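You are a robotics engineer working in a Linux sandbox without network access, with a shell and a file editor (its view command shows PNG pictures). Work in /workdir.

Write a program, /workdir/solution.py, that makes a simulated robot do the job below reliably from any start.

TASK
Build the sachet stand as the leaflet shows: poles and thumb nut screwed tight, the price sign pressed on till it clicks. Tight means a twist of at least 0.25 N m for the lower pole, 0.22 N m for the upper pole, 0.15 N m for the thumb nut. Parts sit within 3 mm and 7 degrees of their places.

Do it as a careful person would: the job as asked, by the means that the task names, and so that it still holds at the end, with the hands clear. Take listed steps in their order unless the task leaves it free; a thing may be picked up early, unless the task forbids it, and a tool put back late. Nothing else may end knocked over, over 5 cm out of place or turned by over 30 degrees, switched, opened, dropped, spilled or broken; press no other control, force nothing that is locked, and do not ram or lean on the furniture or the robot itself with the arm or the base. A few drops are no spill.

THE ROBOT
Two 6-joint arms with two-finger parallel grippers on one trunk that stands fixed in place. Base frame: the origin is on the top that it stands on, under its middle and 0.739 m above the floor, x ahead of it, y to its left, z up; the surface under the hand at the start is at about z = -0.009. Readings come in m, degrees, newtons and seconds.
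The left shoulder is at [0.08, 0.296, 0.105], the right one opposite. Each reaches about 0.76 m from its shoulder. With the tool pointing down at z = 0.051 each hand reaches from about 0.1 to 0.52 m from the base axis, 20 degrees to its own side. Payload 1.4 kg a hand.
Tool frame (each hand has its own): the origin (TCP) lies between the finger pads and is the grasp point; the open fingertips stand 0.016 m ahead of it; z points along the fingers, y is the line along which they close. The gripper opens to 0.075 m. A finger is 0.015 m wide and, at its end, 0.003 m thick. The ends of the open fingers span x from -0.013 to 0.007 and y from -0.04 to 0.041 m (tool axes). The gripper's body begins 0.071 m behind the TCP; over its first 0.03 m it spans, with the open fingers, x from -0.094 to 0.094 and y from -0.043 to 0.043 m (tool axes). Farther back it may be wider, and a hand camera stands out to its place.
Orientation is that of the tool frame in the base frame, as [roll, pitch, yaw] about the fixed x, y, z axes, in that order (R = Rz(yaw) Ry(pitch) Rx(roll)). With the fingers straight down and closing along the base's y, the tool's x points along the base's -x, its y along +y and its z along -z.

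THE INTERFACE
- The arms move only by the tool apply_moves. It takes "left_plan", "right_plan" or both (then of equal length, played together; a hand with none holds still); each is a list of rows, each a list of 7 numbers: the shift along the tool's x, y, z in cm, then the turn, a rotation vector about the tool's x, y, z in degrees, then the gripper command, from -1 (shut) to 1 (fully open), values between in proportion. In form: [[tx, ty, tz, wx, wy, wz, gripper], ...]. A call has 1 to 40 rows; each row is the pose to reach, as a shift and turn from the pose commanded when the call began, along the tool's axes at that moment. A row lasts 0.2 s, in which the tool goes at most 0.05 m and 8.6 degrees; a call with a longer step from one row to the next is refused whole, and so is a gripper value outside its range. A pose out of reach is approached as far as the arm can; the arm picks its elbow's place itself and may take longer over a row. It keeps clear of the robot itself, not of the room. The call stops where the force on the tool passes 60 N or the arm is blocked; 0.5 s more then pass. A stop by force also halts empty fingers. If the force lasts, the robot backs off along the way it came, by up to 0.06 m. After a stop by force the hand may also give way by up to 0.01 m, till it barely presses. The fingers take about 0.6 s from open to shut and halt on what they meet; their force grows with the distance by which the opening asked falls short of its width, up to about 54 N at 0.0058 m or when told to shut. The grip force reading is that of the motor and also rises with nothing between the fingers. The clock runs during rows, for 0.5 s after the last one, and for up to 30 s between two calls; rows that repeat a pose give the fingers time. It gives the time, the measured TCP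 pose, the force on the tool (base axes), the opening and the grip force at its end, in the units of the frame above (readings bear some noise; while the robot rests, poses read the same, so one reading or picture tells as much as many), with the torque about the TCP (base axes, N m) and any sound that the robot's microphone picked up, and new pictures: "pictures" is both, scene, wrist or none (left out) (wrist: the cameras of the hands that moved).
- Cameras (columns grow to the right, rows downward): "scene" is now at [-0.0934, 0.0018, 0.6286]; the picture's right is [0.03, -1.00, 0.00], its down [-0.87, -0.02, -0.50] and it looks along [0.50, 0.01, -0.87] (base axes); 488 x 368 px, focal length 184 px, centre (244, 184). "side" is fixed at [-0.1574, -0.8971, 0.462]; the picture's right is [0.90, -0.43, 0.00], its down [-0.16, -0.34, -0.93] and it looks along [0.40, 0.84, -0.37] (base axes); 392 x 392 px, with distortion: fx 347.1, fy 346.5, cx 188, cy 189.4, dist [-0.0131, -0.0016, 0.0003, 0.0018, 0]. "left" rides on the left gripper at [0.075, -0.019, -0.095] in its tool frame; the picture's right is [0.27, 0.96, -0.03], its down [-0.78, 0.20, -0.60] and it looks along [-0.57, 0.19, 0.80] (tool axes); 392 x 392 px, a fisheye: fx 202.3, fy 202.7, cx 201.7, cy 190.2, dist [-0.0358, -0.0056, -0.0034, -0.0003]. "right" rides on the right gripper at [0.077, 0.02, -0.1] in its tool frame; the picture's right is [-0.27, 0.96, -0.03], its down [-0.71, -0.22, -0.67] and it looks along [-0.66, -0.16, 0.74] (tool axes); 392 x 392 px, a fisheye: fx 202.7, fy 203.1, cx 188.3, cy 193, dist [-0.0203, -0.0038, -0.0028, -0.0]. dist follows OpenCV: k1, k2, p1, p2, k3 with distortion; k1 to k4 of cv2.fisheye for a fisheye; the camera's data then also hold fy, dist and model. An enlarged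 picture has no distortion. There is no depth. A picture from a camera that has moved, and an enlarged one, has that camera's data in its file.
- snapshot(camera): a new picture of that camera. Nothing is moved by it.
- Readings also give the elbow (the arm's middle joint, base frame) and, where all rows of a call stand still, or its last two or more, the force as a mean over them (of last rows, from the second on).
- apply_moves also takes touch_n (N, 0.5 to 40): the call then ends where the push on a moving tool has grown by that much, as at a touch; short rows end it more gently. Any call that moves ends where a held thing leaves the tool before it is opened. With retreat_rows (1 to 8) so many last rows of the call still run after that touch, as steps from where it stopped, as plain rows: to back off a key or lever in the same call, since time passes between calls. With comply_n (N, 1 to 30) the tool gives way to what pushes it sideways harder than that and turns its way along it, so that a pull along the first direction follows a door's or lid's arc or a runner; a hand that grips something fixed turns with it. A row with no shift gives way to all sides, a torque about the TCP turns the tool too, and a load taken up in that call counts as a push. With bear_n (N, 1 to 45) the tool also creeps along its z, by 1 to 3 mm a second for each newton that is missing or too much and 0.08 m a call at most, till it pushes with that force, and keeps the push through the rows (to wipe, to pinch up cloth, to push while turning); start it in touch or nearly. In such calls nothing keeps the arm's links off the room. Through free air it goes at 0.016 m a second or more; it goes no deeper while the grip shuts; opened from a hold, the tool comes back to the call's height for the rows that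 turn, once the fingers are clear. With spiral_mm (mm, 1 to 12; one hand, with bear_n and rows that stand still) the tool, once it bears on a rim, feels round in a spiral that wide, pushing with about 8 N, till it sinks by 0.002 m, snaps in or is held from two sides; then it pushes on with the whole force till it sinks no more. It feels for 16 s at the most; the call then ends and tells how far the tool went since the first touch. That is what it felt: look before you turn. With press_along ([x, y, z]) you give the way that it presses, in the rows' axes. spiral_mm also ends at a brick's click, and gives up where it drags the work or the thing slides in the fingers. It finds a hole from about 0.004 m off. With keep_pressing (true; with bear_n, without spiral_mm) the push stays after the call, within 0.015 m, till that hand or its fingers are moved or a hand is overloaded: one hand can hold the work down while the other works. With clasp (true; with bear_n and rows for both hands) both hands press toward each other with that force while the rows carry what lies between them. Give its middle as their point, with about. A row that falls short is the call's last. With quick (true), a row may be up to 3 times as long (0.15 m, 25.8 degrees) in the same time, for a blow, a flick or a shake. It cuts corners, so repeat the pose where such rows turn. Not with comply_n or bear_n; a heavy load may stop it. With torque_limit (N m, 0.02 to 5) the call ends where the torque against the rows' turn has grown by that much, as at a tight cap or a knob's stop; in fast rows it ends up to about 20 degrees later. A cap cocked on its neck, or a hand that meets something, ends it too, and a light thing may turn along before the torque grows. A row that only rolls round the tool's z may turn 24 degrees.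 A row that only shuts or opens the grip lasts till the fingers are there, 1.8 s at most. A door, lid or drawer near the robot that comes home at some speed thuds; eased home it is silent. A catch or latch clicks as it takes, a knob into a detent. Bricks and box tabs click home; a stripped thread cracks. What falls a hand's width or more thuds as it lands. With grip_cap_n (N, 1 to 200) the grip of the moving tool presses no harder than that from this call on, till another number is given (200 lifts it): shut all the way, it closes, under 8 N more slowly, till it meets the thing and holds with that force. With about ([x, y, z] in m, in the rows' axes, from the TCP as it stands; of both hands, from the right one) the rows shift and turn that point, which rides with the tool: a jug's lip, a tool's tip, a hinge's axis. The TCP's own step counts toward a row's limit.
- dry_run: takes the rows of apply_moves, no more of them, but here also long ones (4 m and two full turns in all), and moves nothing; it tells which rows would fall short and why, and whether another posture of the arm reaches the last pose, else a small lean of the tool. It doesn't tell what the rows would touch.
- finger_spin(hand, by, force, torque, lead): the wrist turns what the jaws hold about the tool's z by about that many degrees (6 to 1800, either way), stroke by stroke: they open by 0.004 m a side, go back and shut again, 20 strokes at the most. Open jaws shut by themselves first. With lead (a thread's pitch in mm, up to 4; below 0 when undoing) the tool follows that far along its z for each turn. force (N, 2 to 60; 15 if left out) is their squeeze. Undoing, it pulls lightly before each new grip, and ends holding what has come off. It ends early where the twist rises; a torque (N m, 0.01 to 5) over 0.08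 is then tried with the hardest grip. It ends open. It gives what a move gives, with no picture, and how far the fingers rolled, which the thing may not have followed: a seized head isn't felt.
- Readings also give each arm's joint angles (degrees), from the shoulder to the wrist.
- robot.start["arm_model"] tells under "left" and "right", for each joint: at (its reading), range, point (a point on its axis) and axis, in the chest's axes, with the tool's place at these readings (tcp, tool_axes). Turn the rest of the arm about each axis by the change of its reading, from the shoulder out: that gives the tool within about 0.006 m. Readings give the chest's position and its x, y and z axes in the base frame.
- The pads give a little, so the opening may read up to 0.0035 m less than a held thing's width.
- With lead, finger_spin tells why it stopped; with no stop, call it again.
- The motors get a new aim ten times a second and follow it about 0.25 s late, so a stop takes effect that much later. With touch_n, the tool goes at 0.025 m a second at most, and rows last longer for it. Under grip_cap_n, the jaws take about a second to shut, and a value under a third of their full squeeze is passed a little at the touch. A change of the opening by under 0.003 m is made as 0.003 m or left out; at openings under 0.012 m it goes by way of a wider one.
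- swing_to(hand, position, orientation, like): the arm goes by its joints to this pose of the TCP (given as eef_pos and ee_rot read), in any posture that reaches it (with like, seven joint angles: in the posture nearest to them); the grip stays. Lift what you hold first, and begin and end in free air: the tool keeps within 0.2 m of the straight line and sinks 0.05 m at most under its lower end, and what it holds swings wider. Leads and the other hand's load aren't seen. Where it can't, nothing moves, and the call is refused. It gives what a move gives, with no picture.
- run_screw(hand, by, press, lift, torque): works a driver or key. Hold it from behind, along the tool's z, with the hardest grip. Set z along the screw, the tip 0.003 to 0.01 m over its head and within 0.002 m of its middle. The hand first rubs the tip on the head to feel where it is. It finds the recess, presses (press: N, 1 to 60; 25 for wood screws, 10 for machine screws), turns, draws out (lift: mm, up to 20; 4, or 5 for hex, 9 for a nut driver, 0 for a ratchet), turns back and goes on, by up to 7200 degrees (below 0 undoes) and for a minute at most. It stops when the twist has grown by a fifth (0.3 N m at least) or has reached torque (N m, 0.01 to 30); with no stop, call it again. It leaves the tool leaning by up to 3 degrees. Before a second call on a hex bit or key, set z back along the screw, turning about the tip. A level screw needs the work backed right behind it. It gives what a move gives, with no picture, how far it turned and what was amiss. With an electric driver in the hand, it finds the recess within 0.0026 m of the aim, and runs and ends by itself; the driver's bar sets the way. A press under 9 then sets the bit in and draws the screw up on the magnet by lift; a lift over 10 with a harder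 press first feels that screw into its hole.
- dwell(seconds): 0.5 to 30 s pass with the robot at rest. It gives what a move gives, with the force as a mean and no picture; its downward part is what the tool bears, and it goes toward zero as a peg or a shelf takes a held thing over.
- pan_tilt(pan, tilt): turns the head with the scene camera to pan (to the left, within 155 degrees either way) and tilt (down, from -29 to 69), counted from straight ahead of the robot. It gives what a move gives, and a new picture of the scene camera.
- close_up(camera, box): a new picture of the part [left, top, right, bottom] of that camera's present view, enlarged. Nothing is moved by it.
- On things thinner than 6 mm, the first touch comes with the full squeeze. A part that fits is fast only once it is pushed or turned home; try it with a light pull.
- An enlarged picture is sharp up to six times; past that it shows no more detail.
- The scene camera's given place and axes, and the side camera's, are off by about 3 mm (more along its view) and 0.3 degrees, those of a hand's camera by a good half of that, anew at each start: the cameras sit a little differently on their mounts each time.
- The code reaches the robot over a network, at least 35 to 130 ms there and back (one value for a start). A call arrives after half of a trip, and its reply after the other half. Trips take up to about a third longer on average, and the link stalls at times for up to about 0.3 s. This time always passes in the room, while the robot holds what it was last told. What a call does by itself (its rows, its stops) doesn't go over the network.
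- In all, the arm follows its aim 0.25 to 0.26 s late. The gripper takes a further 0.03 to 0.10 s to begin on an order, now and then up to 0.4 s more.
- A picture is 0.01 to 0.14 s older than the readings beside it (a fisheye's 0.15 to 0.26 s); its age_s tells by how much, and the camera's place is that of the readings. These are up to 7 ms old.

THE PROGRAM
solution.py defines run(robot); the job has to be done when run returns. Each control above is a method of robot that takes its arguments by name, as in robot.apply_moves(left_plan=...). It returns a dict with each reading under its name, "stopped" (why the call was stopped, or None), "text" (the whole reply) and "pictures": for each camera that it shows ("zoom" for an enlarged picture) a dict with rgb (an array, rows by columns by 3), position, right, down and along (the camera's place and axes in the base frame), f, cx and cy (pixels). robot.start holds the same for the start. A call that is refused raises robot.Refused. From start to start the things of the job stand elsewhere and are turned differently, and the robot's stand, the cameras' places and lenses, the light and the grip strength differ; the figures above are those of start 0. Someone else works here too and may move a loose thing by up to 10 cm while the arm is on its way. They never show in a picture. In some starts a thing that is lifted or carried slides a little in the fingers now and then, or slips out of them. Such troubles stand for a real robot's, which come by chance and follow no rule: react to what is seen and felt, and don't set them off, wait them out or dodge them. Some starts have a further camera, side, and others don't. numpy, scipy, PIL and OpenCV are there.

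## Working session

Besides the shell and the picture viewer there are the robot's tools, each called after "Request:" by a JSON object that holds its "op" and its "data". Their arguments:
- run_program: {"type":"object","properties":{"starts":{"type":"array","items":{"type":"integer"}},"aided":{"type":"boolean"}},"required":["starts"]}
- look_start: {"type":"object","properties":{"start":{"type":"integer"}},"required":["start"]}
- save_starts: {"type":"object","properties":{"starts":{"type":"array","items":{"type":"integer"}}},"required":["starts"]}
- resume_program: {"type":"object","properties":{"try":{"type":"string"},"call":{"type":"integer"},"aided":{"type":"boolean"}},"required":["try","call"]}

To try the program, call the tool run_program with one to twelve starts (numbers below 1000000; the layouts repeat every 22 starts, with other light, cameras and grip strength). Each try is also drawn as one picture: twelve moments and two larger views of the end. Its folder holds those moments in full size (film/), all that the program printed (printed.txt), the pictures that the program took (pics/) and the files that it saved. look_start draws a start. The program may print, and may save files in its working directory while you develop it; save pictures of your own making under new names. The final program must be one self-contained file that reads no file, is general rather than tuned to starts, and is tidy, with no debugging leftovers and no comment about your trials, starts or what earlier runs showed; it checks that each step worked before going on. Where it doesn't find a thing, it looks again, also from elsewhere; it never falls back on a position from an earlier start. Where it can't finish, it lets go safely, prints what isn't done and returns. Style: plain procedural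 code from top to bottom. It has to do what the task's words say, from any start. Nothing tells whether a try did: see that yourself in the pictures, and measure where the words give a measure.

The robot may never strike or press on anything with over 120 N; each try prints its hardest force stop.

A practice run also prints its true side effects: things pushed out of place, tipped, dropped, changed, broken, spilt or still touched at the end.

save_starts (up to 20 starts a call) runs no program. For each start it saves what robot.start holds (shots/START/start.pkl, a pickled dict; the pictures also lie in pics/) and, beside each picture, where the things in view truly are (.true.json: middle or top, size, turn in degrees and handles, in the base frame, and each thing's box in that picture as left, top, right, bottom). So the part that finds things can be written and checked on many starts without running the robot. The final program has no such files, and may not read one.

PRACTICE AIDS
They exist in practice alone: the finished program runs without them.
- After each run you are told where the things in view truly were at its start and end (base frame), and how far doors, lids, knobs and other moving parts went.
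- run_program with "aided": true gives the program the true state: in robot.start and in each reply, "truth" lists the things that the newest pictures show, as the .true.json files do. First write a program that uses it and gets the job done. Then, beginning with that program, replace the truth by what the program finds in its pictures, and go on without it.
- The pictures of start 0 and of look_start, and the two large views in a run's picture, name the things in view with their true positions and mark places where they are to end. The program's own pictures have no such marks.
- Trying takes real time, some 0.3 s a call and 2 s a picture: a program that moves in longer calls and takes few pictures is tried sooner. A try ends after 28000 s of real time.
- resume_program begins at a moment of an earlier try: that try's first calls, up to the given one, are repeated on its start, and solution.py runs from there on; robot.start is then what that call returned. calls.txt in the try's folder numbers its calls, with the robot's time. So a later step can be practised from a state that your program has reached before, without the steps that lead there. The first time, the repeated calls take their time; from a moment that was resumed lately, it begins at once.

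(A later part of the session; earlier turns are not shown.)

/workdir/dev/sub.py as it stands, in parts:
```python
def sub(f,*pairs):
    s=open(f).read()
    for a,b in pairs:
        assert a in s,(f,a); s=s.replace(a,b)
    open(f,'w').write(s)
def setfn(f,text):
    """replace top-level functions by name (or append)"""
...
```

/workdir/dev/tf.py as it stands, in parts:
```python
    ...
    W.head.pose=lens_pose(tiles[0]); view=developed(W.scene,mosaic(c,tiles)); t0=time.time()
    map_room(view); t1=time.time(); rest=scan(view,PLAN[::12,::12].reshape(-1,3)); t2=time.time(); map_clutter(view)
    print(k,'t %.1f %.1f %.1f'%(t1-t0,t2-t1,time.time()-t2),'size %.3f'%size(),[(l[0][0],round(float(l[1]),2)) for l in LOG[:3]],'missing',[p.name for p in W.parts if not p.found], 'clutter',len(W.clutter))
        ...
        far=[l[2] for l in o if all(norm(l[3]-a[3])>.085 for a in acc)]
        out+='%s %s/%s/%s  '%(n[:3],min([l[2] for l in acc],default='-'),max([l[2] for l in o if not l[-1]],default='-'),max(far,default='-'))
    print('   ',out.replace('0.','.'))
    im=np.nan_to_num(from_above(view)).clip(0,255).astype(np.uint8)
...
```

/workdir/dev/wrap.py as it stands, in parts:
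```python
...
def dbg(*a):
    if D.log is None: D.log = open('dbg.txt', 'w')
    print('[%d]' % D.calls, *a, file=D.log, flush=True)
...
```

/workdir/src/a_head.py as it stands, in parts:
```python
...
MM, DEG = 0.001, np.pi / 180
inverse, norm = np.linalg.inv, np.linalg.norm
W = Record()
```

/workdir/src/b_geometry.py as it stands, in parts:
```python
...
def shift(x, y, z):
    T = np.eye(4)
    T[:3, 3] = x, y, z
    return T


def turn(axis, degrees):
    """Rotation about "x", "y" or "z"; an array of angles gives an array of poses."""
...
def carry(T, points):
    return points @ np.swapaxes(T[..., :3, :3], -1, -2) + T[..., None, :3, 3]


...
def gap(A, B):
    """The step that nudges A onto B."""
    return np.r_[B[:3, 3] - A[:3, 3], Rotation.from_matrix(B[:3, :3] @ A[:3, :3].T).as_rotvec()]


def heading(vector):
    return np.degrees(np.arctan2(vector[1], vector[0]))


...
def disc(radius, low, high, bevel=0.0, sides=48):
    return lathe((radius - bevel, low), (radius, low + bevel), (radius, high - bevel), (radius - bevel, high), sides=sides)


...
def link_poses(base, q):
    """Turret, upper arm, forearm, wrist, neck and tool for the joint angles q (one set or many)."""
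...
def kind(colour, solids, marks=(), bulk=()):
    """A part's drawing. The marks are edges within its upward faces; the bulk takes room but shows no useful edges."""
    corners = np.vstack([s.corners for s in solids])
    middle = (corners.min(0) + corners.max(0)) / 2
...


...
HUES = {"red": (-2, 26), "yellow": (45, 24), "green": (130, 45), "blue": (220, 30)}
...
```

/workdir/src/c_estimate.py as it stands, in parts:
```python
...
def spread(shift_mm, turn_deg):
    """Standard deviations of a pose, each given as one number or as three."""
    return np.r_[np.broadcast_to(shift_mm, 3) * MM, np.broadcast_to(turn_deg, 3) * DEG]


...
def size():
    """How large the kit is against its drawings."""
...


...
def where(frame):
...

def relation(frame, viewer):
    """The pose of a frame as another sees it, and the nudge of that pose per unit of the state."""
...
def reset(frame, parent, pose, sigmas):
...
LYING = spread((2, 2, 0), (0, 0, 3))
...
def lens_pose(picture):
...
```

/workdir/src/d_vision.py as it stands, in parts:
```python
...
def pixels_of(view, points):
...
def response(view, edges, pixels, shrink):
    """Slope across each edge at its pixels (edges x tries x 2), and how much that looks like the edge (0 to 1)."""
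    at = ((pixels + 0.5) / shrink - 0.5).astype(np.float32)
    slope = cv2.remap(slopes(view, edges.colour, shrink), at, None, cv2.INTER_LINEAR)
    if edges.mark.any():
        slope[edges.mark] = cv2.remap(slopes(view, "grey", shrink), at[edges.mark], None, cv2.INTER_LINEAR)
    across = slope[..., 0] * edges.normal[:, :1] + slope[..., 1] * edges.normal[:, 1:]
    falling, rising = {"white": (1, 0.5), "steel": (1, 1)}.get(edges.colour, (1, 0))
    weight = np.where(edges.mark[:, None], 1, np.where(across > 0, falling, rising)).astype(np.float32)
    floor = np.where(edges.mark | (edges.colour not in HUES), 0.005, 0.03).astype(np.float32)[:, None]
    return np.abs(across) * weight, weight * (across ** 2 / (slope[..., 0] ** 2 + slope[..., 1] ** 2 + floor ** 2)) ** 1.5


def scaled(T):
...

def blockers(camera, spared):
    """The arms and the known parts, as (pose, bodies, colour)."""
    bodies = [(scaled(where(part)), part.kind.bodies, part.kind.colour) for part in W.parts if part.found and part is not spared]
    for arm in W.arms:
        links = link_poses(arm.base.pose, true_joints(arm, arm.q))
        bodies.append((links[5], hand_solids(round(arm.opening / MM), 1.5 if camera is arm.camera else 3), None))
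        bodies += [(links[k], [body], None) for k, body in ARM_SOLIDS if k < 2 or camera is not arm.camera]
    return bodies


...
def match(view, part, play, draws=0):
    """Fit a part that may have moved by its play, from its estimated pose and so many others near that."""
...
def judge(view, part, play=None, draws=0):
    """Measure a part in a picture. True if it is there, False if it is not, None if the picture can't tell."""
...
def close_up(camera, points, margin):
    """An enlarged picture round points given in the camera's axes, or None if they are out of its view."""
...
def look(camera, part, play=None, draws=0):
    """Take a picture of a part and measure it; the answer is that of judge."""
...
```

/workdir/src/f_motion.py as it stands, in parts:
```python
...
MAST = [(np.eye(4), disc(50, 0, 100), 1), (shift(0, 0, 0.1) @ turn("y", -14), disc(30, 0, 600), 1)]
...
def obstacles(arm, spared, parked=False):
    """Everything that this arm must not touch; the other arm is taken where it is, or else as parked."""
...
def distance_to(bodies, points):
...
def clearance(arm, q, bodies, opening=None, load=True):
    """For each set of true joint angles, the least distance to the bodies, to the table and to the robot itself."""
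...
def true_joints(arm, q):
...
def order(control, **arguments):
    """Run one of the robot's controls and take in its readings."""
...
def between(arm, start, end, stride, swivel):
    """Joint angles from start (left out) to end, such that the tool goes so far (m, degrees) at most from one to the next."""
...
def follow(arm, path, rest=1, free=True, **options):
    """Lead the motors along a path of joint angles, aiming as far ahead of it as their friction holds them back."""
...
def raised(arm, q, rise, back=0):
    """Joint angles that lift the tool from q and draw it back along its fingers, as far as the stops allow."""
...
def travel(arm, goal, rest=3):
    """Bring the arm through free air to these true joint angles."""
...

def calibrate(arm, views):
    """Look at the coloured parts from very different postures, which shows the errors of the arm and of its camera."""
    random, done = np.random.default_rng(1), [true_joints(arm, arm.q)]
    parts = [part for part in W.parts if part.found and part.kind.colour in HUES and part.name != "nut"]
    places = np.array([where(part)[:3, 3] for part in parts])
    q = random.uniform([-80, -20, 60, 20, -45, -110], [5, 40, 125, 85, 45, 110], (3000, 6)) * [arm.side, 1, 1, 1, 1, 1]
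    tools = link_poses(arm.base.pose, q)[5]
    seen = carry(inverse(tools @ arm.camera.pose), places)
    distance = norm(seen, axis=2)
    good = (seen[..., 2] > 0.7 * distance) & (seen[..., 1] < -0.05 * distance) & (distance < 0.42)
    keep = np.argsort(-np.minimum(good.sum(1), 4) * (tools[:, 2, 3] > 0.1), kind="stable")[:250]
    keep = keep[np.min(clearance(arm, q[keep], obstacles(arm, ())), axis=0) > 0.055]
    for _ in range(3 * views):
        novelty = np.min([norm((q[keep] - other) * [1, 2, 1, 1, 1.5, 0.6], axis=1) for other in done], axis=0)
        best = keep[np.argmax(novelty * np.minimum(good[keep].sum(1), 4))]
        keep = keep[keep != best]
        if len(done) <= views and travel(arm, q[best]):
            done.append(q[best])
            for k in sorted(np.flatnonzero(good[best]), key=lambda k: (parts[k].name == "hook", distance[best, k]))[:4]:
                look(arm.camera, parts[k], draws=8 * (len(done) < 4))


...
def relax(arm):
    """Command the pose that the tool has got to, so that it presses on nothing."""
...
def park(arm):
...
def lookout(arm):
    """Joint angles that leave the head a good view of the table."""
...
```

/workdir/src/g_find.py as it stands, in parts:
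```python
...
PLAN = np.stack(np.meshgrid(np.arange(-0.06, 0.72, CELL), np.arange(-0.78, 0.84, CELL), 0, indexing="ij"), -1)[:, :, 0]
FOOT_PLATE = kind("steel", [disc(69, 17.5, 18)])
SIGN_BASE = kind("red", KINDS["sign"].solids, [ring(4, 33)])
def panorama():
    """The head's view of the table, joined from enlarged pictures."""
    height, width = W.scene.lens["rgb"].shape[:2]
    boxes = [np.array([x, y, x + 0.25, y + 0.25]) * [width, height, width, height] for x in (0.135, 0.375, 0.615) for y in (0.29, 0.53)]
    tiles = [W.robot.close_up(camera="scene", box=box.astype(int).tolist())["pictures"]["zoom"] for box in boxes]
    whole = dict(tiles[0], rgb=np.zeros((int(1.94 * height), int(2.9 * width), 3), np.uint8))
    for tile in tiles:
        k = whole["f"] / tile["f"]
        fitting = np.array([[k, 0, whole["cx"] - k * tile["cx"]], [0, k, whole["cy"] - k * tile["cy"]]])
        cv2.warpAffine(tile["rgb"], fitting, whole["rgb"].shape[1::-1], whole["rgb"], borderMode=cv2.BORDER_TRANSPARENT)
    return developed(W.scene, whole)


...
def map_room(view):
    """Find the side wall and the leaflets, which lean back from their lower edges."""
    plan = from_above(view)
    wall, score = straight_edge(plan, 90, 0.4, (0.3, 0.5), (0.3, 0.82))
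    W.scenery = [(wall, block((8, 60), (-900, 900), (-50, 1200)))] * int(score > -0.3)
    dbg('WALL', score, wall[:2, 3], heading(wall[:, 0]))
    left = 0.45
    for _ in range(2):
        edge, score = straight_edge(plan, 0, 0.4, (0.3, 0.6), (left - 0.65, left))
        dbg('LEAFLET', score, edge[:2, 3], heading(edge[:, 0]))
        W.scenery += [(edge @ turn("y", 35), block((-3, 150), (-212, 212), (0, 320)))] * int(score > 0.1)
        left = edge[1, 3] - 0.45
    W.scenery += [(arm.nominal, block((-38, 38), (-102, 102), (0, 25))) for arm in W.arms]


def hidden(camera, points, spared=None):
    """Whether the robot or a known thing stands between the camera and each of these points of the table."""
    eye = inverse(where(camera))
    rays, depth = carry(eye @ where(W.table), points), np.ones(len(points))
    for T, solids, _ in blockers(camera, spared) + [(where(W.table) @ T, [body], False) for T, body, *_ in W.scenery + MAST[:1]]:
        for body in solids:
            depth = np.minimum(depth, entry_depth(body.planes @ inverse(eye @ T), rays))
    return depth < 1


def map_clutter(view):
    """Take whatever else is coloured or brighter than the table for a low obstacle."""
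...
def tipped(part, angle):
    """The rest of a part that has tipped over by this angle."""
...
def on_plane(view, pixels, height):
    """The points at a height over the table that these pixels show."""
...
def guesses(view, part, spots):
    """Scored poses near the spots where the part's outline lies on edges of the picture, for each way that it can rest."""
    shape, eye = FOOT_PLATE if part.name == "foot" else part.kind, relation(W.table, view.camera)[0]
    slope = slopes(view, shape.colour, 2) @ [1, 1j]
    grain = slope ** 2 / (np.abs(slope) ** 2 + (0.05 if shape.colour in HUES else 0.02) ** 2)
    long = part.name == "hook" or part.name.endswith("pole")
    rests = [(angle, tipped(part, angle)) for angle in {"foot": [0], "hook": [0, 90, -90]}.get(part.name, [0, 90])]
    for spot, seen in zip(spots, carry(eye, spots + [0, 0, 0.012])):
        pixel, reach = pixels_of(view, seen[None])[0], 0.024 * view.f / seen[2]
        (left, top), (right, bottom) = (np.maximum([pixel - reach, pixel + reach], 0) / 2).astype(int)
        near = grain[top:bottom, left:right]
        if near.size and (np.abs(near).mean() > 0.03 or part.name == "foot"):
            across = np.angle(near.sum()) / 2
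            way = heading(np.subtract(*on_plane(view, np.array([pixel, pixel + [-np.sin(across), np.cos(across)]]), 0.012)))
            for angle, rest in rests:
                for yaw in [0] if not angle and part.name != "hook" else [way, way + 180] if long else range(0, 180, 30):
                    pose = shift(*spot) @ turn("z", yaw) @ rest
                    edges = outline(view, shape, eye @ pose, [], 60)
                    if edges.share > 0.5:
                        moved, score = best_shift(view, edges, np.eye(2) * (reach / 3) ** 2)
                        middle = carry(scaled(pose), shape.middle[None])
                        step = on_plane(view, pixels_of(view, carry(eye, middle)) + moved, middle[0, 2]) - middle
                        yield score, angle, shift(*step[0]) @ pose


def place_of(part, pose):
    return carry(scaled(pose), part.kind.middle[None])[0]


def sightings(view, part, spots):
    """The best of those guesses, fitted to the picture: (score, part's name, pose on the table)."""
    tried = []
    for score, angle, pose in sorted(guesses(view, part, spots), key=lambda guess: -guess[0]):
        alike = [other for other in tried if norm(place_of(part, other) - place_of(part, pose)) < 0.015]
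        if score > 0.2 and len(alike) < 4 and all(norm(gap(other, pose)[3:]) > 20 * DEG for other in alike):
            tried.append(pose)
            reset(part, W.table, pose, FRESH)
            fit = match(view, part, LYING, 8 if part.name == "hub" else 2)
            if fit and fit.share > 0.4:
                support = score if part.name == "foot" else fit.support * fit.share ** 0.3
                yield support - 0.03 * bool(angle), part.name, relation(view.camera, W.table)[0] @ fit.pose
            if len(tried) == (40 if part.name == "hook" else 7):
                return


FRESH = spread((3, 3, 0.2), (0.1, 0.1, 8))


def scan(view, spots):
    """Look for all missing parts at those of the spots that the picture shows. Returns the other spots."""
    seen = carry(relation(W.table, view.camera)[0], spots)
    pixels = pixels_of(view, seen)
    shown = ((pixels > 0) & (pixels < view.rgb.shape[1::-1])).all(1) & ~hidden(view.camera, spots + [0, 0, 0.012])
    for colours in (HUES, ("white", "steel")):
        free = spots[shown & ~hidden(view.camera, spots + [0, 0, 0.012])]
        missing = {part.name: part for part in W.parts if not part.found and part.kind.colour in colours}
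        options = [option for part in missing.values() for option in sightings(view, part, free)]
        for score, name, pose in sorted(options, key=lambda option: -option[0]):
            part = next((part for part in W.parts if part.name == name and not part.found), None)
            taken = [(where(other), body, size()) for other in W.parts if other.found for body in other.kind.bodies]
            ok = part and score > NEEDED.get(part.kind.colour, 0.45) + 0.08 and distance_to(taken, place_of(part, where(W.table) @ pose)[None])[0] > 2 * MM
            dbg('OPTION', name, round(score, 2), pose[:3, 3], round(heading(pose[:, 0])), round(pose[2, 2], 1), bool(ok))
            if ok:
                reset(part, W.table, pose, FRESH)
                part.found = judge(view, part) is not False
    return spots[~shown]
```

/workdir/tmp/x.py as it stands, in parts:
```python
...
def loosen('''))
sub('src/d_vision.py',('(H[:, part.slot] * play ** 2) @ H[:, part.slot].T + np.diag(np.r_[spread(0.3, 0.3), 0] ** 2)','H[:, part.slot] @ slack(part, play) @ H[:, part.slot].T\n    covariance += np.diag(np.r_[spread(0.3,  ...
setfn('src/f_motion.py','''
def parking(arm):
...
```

View /workdir/tmp/a.png

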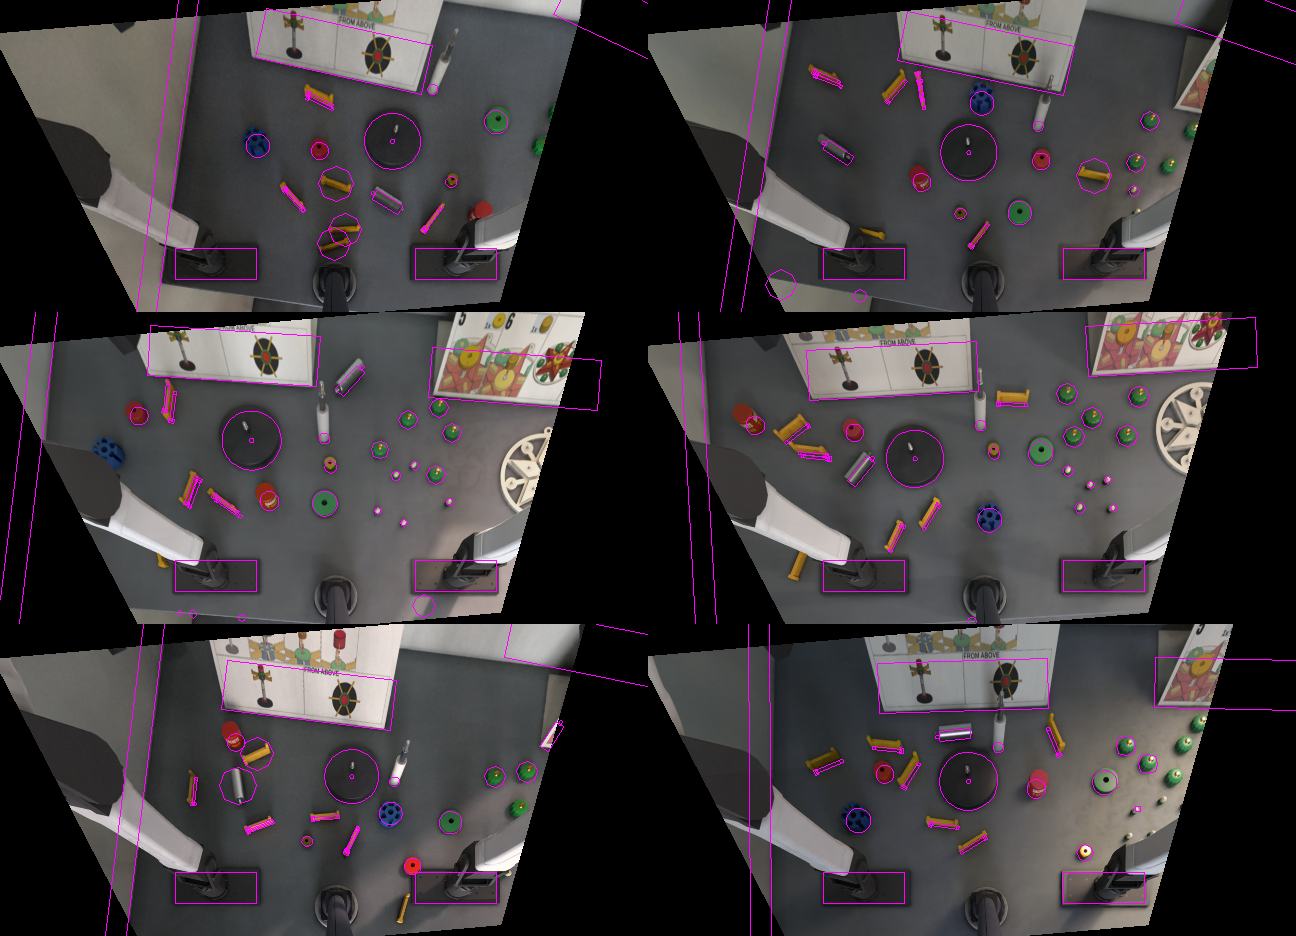

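```bash
cd /workdir && cat dev/sub.py && cat > tmp/p.py <<'E'
import sys; sys.path.insert(0,'dev')
from sub import *
f='src/g_find.py'
s=open(f).read(); s=s[:s.index('def place_of(')]
s+='''def place_of(part, pose):
    return carry(scaled(pose), part.kind.middle[None])[0]


def shows_marks(fit):
    return fit is not None and fit.edges.mark.any() and fit.weight[fit.edges.mark].mean() > 0.25


def refined(view, part, pose):
    """A guess fitted to the picture: its score, and its pose on the table."""
    reset(part, W.table, pose, FRESH)
    fit = match(view, part, spread((2, 2, 0), (0, 0, 15)), 10) if part.name == "hub" else match(view, part, LYING, 2)
    if fit is None or fit.share < 0.45:
        return 0, pose
    middle, seen = place_of(part, pose), relation(view.camera, W.table)[0] @ fit.pose
    spin = turn("z", heading((seen @ inverse(pose))[:, 0]))
    pose = shift(*on_plane(view, pixels_of(view, place_of(part, fit.pose)[None]), middle[2])[0]) @ spin @ shift(*-middle) @ pose
    score = fit.support * fit.share ** 0.3 + 0.03 * pose[2, 2] + 0.05 * (part.name == "upper pole")
    dbg('MARK', part.name, round(score, 2), pose[:3, 3], fit.edges.mark.any() and round(fit.weight[fit.edges.mark].mean(), 2), round(fit.weight[~fit.edges.mark].mean(), 2))
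    if pose[2, 2] > 0.5 and part.name == "sign":
        bored = Record(**dict(vars(part), kind=SIGN_BASE))
        return score, pose @ tipped(part, 180 * shows_marks(match(view, bored, LYING)))
    if pose[2, 2] > 0.5 and part.name == "hub" and not shows_marks(fit):
        return fit.weight[~fit.edges.mark].mean() - 0.25, pose @ tipped(part, 180)
    return score - 0.3 * (part.name == "collar" and pose[2, 2] > 0.5 and not shows_marks(fit)), pose


def sightings(view, part, spots):
    """The best of the guesses that differ from each other, as (score, pose on the table, part's name)."""
    tried = []
    for score, pose in sorted(guesses(view, part, spots), key=lambda guess: -guess[0]):
        alike = [other for other in tried if norm(place_of(part, other) - place_of(part, pose)) < 0.02]
        if score > 0.2 and len(alike) < 6 and all(norm(gap(other, pose)[3:]) > 20 * DEG for other in alike):
            tried.append(pose)
            yield *((score, pose) if part.name == "foot" else refined(view, part, pose)), part.name
            if len(tried) == (48 if part.name == "hook" else 9):
                return


FRESH = spread((3, 3, 0.2), (0.1, 0.1, 8))


def scan(view, spots):
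    """Look for all missing parts at those of the spots that the picture shows. Returns which it shows, and the doubtful sightings."""
    pixels, doubtful = pixels_of(view, carry(relation(W.table, view.camera)[0], spots)), []
    for colours in (HUES, ("white", "steel")):
        shown = ((pixels > 0) & (pixels < view.rgb.shape[1::-1])).all(1) & ~hidden(view.camera, spots + [0, 0, 0.02])
        missing = {part.name: part for part in W.parts if not part.found and part.parent is W.table and part.kind.colour in colours}
        options = [option for part in missing.values() for option in sightings(view, part, spots[shown])]
        for score, pose, name in sorted(options, key=lambda option: -option[0]):
            part = next((part for part in W.parts if part.name == name and not part.found and part.parent is W.table), None)
            taken = [(where(other), body, size()) for other in W.parts if other.found for body in other.kind.bodies]
            if part and distance_to(taken, place_of(part, where(W.table) @ pose)[None])[0] > 9 * MM:
                reset(part, W.table, pose, FRESH)
                part.found = score > SURE.get(part.kind.colour, 0.6) and judge(view, part) is not False
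                doubtful += [(score, place_of(part, pose))] * (not part.found)
                dbg('OPTION', name, round(score, 2), pose[:3, 3], round(heading(pose[:, 0])), round(pose[2, 2], 1), part.found)
    return shown, doubtful


SURE = {"steel": 0.5, "white": 0.4, "blue": 0.48}


def peek(spots, interest):
    """Move a hand so that its camera shows as many of the interesting spots as can be, and return that picture."""
    options = []
    for arm in W.arms:
        for q, good in itertools.islice(zip(*viewpoints(arm, spots, lambda good: good @ interest, 0.17)), 12):
            eye = link_poses(arm.base.pose, q)[5] @ arm.camera.pose
            options.append((interest[good] @ ~hidden(arm.camera, spots[good] + [0, 0, 0.02], eye), arm, q, spots[good]))
    for _, arm, q, places in sorted(options, key=lambda option: -option[0]):
        if len(places) and travel(arm, q):
            return close_up(arm.camera, carry(relation(W.table, arm.camera)[0], places), 0.02)
    return None


def table_spots():
    spots = PLAN[::12, ::12].reshape(-1, 3)
    reach = np.min([norm(spots - arm.nominal[:3, 3], axis=1) for arm in W.arms], axis=0)
    return spots[(reach < 0.64) & (spots[:, 1] > -0.62) & (distance_to([(T, body, 1) for T, body in W.scenery] + MAST, spots + [0, 0, 0.01]) > 0)]


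def search(part, rounds=9):
    """Look for a missing part from the head, and then from the hands where it is likely to be or the head can't see."""
    dbg('SEARCH', part.name)
    spots = table_spots()
    prior = 1 + 4 * (norm((spots - where(part)[:3, 3])[:, :2], axis=1) < 0.13)
    interest = prior.astype(float)
    for count in range(rounds):
        for arm in W.arms * (count < 2):
            travel(arm, lookout(arm, count), 1)
        view = panorama()
        shown, doubtful = scan(view, spots)
        map_clutter(view)
        if part.found:
            return True
        interest = np.minimum(interest, np.where(shown, 0.05, 99) * prior)
        if count == 1:
            for score, place in doubtful:
                interest[norm(spots - place, axis=1).argmin()] += 60 * score ** 2
        view = count and peek(spots, interest)
        if view:
            interest[scan(view, spots)[0]] *= 0.02
    return part.found


def survey():
    """Raise the arms, find the room and the parts, and learn the arms' errors."""
    for arm in W.arms:
        stops = [arm.q, raised(arm, arm.q, 0.1), lookout(arm, 0)]
        follow(arm, np.vstack([between(arm, a, b, 0.03, 5) for a, b in zip(stops, stops[1:])]))
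    W.head.pose = lens_pose(order("pan_tilt", pan=3, tilt=60)["pictures"]["scene"])
    view = panorama()
    map_room(view)
    scan(view, table_spots())
    map_clutter(view)
    for arm in W.arms:
        relax(arm)
    for arm in W.arms:
        calibrate(arm, 4)
        park(arm)
    map_room(view)
    return all([part.found or search(part) for part in W.parts])
'''
open(f,'w').write(s)
sub(f,("yield score, angle, shift","yield score, shift"),
('FOOT_PLATE = kind("steel", [disc(69, 17.5, 18)])','FOOT_PLATE = kind("dark", [disc(69, 17.5, 18)])'),
("for x in (0.135, 0.375, 0.615)","for x in (0.02, 0.257, 0.494, 0.73)"),("int(2.9 * width)","int(3.8 * width)"),
("def hidden(camera, points, spared=None):","def hidden(camera, points, pose=None):"),
('between the camera and each of these points of the table."""\n    eye = inverse(where(camera))','between the camera, here or at a pose, and each of these points of the table."""\n    eye = inverse(where(camera) if pose is None else pose)'),
("blockers(camera, spared)","blockers(camera, None)"),
("int(score > 0.1)","int(score > 0.2)"))
sub('src/d_vision.py',('"steel": (1, 1)}','"steel": (1, 1), "dark": (0.4, 1)}'))
setfn('src/f_motion.py','''def calibrate(arm, views):
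    """Look at the coloured parts from very different postures, which shows the errors of the arm and of its camera."""
    parts = [part for part in W.parts if part.found and part.kind.colour in HUES and part.name != "nut"]
    places, done = np.array([where(part)[:3, 3] for part in parts]).reshape(-1, 3), [true_joints(arm, arm.q)]
    q, good = viewpoints(arm, places, lambda good: np.minimum(good.sum(1), 4), 0.1)
    worth = np.minimum(good.sum(1), 4)
    for _ in range(min(3 * views, len(q))):
        best = np.argmax(worth * np.min([norm((q - other) * [1, 2, 1, 1, 1.5, 0.6], axis=1) for other in done], axis=0))
        worth[best] = 0
        if len(done) <= views and travel(arm, q[best]):
            done.append(q[best])
            distance = norm(places - where(arm.camera)[:3, 3], axis=1)
            for k in sorted(np.flatnonzero(good[best]), key=lambda k: (parts[k].name == "hook", distance[k]))[:4]:
                look(arm.camera, parts[k], draws=8 * (len(done) < 4))
''')
sub('src/f_motion.py',("def calibrate(arm, views):",'''def viewpoints(arm, places, worth, height):
    """Free postures with the tool above a height, best first, and which of the places the hand's camera faces from each."""
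    q = W.random.uniform([-110, -20, 60, 20, -45, -110], [60, 40, 125, 85, 45, 110], (5000, 6)) * [arm.side, 1, 1, 1, 1, 1]
    tools = link_poses(arm.base.pose, q)[5]
    seen = carry(inverse(tools @ arm.camera.pose), places)
    distance = norm(seen, axis=2)
    good = (seen[..., 2] > 0.7 * distance) & (seen[..., 1] < -0.05 * distance) & (distance < 0.42)
    keep = np.argsort(-worth(good) * (tools[:, 2, 3] > height), kind="stable")[:300]
    keep = keep[np.min(clearance(arm, q[keep], obstacles(arm, ())), axis=0) > 0.055]
    return q[keep], good[keep]


def calibrate(arm, views):'''))
setfn('src/f_motion.py','''def lookout(arm, choice):
    """Joint angles that leave the head a good view of the table; the two choices hide different spots."""
    return np.array([[-15.0 if arm.side > 0 else 0.0, 0, 60, 80, 0, 0], [-15.0, -42, 75, 80, 0, 0]][choice])
''')
E
python tmp/p.py; sed -i 's/scan(view,PLAN\[::12,::12\].reshape(-1,3))/scan(view,table_spots())/' dev/tf.py; sed -i "s|^    print('   ',out.replace('0.','.'))|    print('   ',out.replace('0.','.'), ' '.join('%s:%.2f'%(l[1][:3],l[4]) for l in LOG if l[0]=='MARK' and l[1] in ('hub','collar') and l[5]>.6 and l[4]))|; s|%s %s/%s/%s  '|%s %s/%s '|; s|,max(far,default='-'))|)|" dev/tf.py; (python dev/tf.py 1 2 4 6 8 10 > tmp/o1 &  python dev/tf.py 0 3 5 7 9 11; wait; cat tmp/o1) | sed -E "s/[()']//g"
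```

```text
def sub(f,*pairs):
    s=open(f).read()
    for a,b in pairs:
        assert a in s,(f,a); s=s.replace(a,b)
    open(f,'w').write(s)
def setfn(f,text):
    """replace top-level functions by name (or append)"""
    import re
    s=open(f).read()
    for blk in re.split(r'\n\n\n(?=def )',text.strip('\n')):
        name=re.match(r'def (\w+)',blk).group(1)
        m=re.search(r'^def %s\(.*?(?=\n\n\n\S|\Z)'%name,s,re.S|re.M)
        s=(s[:m.start()]+blk+s[m.end():]) if m else s.rstrip('\n')+'\n\n\n'+blk
    open(f,'w').write(s.rstrip('\n')+'\n')
0 t 1.9 16.4 1.4 size 0.995 [W, 1.0, L, 1.0, L, 0.13] missing [sign] clutter 0
    foo .64/- col .94/- low .74/- upp .77/- hub .68/- hoo .85/- cov .82/- nut .79/- sig -/0  col:0.83 hub:0.59
3 t 1.9 19.0 1.1 size 0.993 [W, 0.92, L, 1.0, L, 0.18] missing [hook] clutter 7
   BAD lower pole [0.343 0.371 0.006] 0.0 58 [0.328, 0.356, 0.011], -124.0, 90
   BAD hook [0.52  0.39  0.007] 1.0 -112 [0.509, 0.384, 0.012], -112.0, 0
    foo .61/- col .92/- low .68/- upp .84/- hub .74/- hoo .86/.27 cov .85/- nut .79/- sig .83/-  col:0.79 hub:0.70 hub:0.69 hub:0.66 hub:0.70
5 t 2.0 17.9 0.4 size 1.064 [W, 0.61, L, 1.0, L, 0.78] missing [hub, hook, hook, hook] clutter 14
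    foo .66/- col .84/- low .73/- upp .81/- hub -/0 hoo .85/.27 cov .89/- nut .74/- sig .81/-  col:0.57
7 t 2.1 19.7 0.8 size 1.037 [W, 0.47, L, 1.0, L, 0.76] missing [] clutter 12
    foo .73/- col .93/- low .75/- upp .84/- hub .75/- hoo .73/- cov .87/- nut .8/- sig .65/-  col:0.86 hub:0.72
9 t 1.8 23.2 0.9 size 0.946 [W, 0.99, L, 1.0, L, 0.34] missing [] clutter 2
    foo .46/- col .8/- low .63/- upp .82/- hub .74/- hoo .82/- cov .83/- nut .77/- sig .86/-  col:0.76 hub:0.72
11 t 1.5 16.5 0.4 size 1.045 [W, 0.71, L, 1.0, L, 0.31] missing [nut] clutter 3
    foo .65/- col .9/- low .74/- upp .82/- hub .73/- hoo .87/- cov .75/- nut -/.51 sig .73/-  col:0.90 hub:0.68
1 t 2.0 24.5 1.0 size 1.028 [W, 1.0, L, 1.0, L, 0.13] missing [] clutter 3
   BAD lower pole [0.286 0.201 0.009] 0.0 -69 [0.279, 0.189, 0.012], -79.0, 90
    foo .58/- col .86/- low .65/- upp .76/- hub .69/- hoo .85/- cov .83/- nut .81/- sig .79/-  col:0.84 hub:0.68
2 t 1.8 18.8 0.9 size 0.994 [W, 0.41, L, 0.88, L, 0.37] missing [sign, hook] clutter 6
   BAD hook [0.444 0.201 0.011] 1.0 -83 [0.456, 0.203, 0.004], -83.0, 0
   BAD hook [0.468 0.328 0.011] 1.0 88 [0.481, 0.333, 0.004], 88.0, 0
    foo .61/- col .91/- low .74/- upp .77/- hub .74/- hoo .81/- cov .84/- nut .79/- sig -/-  col:0.80 hub:0.71 hub:0.70
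4 t 1.8 13.1 0.9 size 0.982 [W, 1.0, L, 1.0, L, 0.08] missing [] clutter 3
    foo .6/- col .89/- low .72/- upp .81/- hub .61/- hoo .9/- cov .9/- nut .83/- sig .8/-  col:0.72 col:0.11 col:0.10 col:0.10 hub:0.68 hub:0.17 hub:0.17
6 t 1.8 14.9 0.5 size 1.043 [W, 1.0, L, 1.0, L, 0.15] missing [hub] clutter 1
   BAD foot [ 0.34  -0.083  0.035] 1.0 0 [0.353, -0.087, 0.013], 174.0, 0
   BAD collar [0.451 0.036 0.004] 1.0 -1 [0.466, 0.035, -0.001], -162.0, 0
   BAD upper pole [ 0.356 -0.222  0.063] 1.0 -13 [0.368, -0.227, 0.059], -92.0, 0
   BAD hook [0.312 0.364 0.011] 1.0 -85 [0.324, 0.369, 0.005], -85.0, 0
   BAD sign [0.501 0.227 0.014] 1.0 -14 [0.517, 0.229, 0.009], -167.0, 0
   BAD hook [0.348 0.083 0.011] 1.0 -72 [0.361, 0.083, 0.005], -72.0, 0
   BAD hook [ 0.437 -0.186  0.011] 1.0 -76 [0.452, -0.192, 0.005], -76.0, 0
    foo .62/- col .91/- low .66/- upp .77/- hub -/.1 hoo .88/- cov .83/- nut .81/- sig .84/-  col:0.76 col:0.11
8 t 2.1 18.3 1.3 size 1.039 [W, 0.87, L, 1.0, L, 0.28] missing [] clutter 5
    foo .58/- col .84/- low .69/- upp .79/- hub .67/- hoo .85/- cov .86/- nut .8/- sig .83/-  col:0.78 hub:0.64
10 t 2.0 17.3 0.8 size 0.974 [W, 0.46, L, 0.97, L, 0.37] missing [] clutter 6
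    foo .75/- col .91/- low .78/- upp .87/- hub .72/- hoo .84/- cov .88/- nut .8/- sig .83/-  col:0.81 hub:0.68
```

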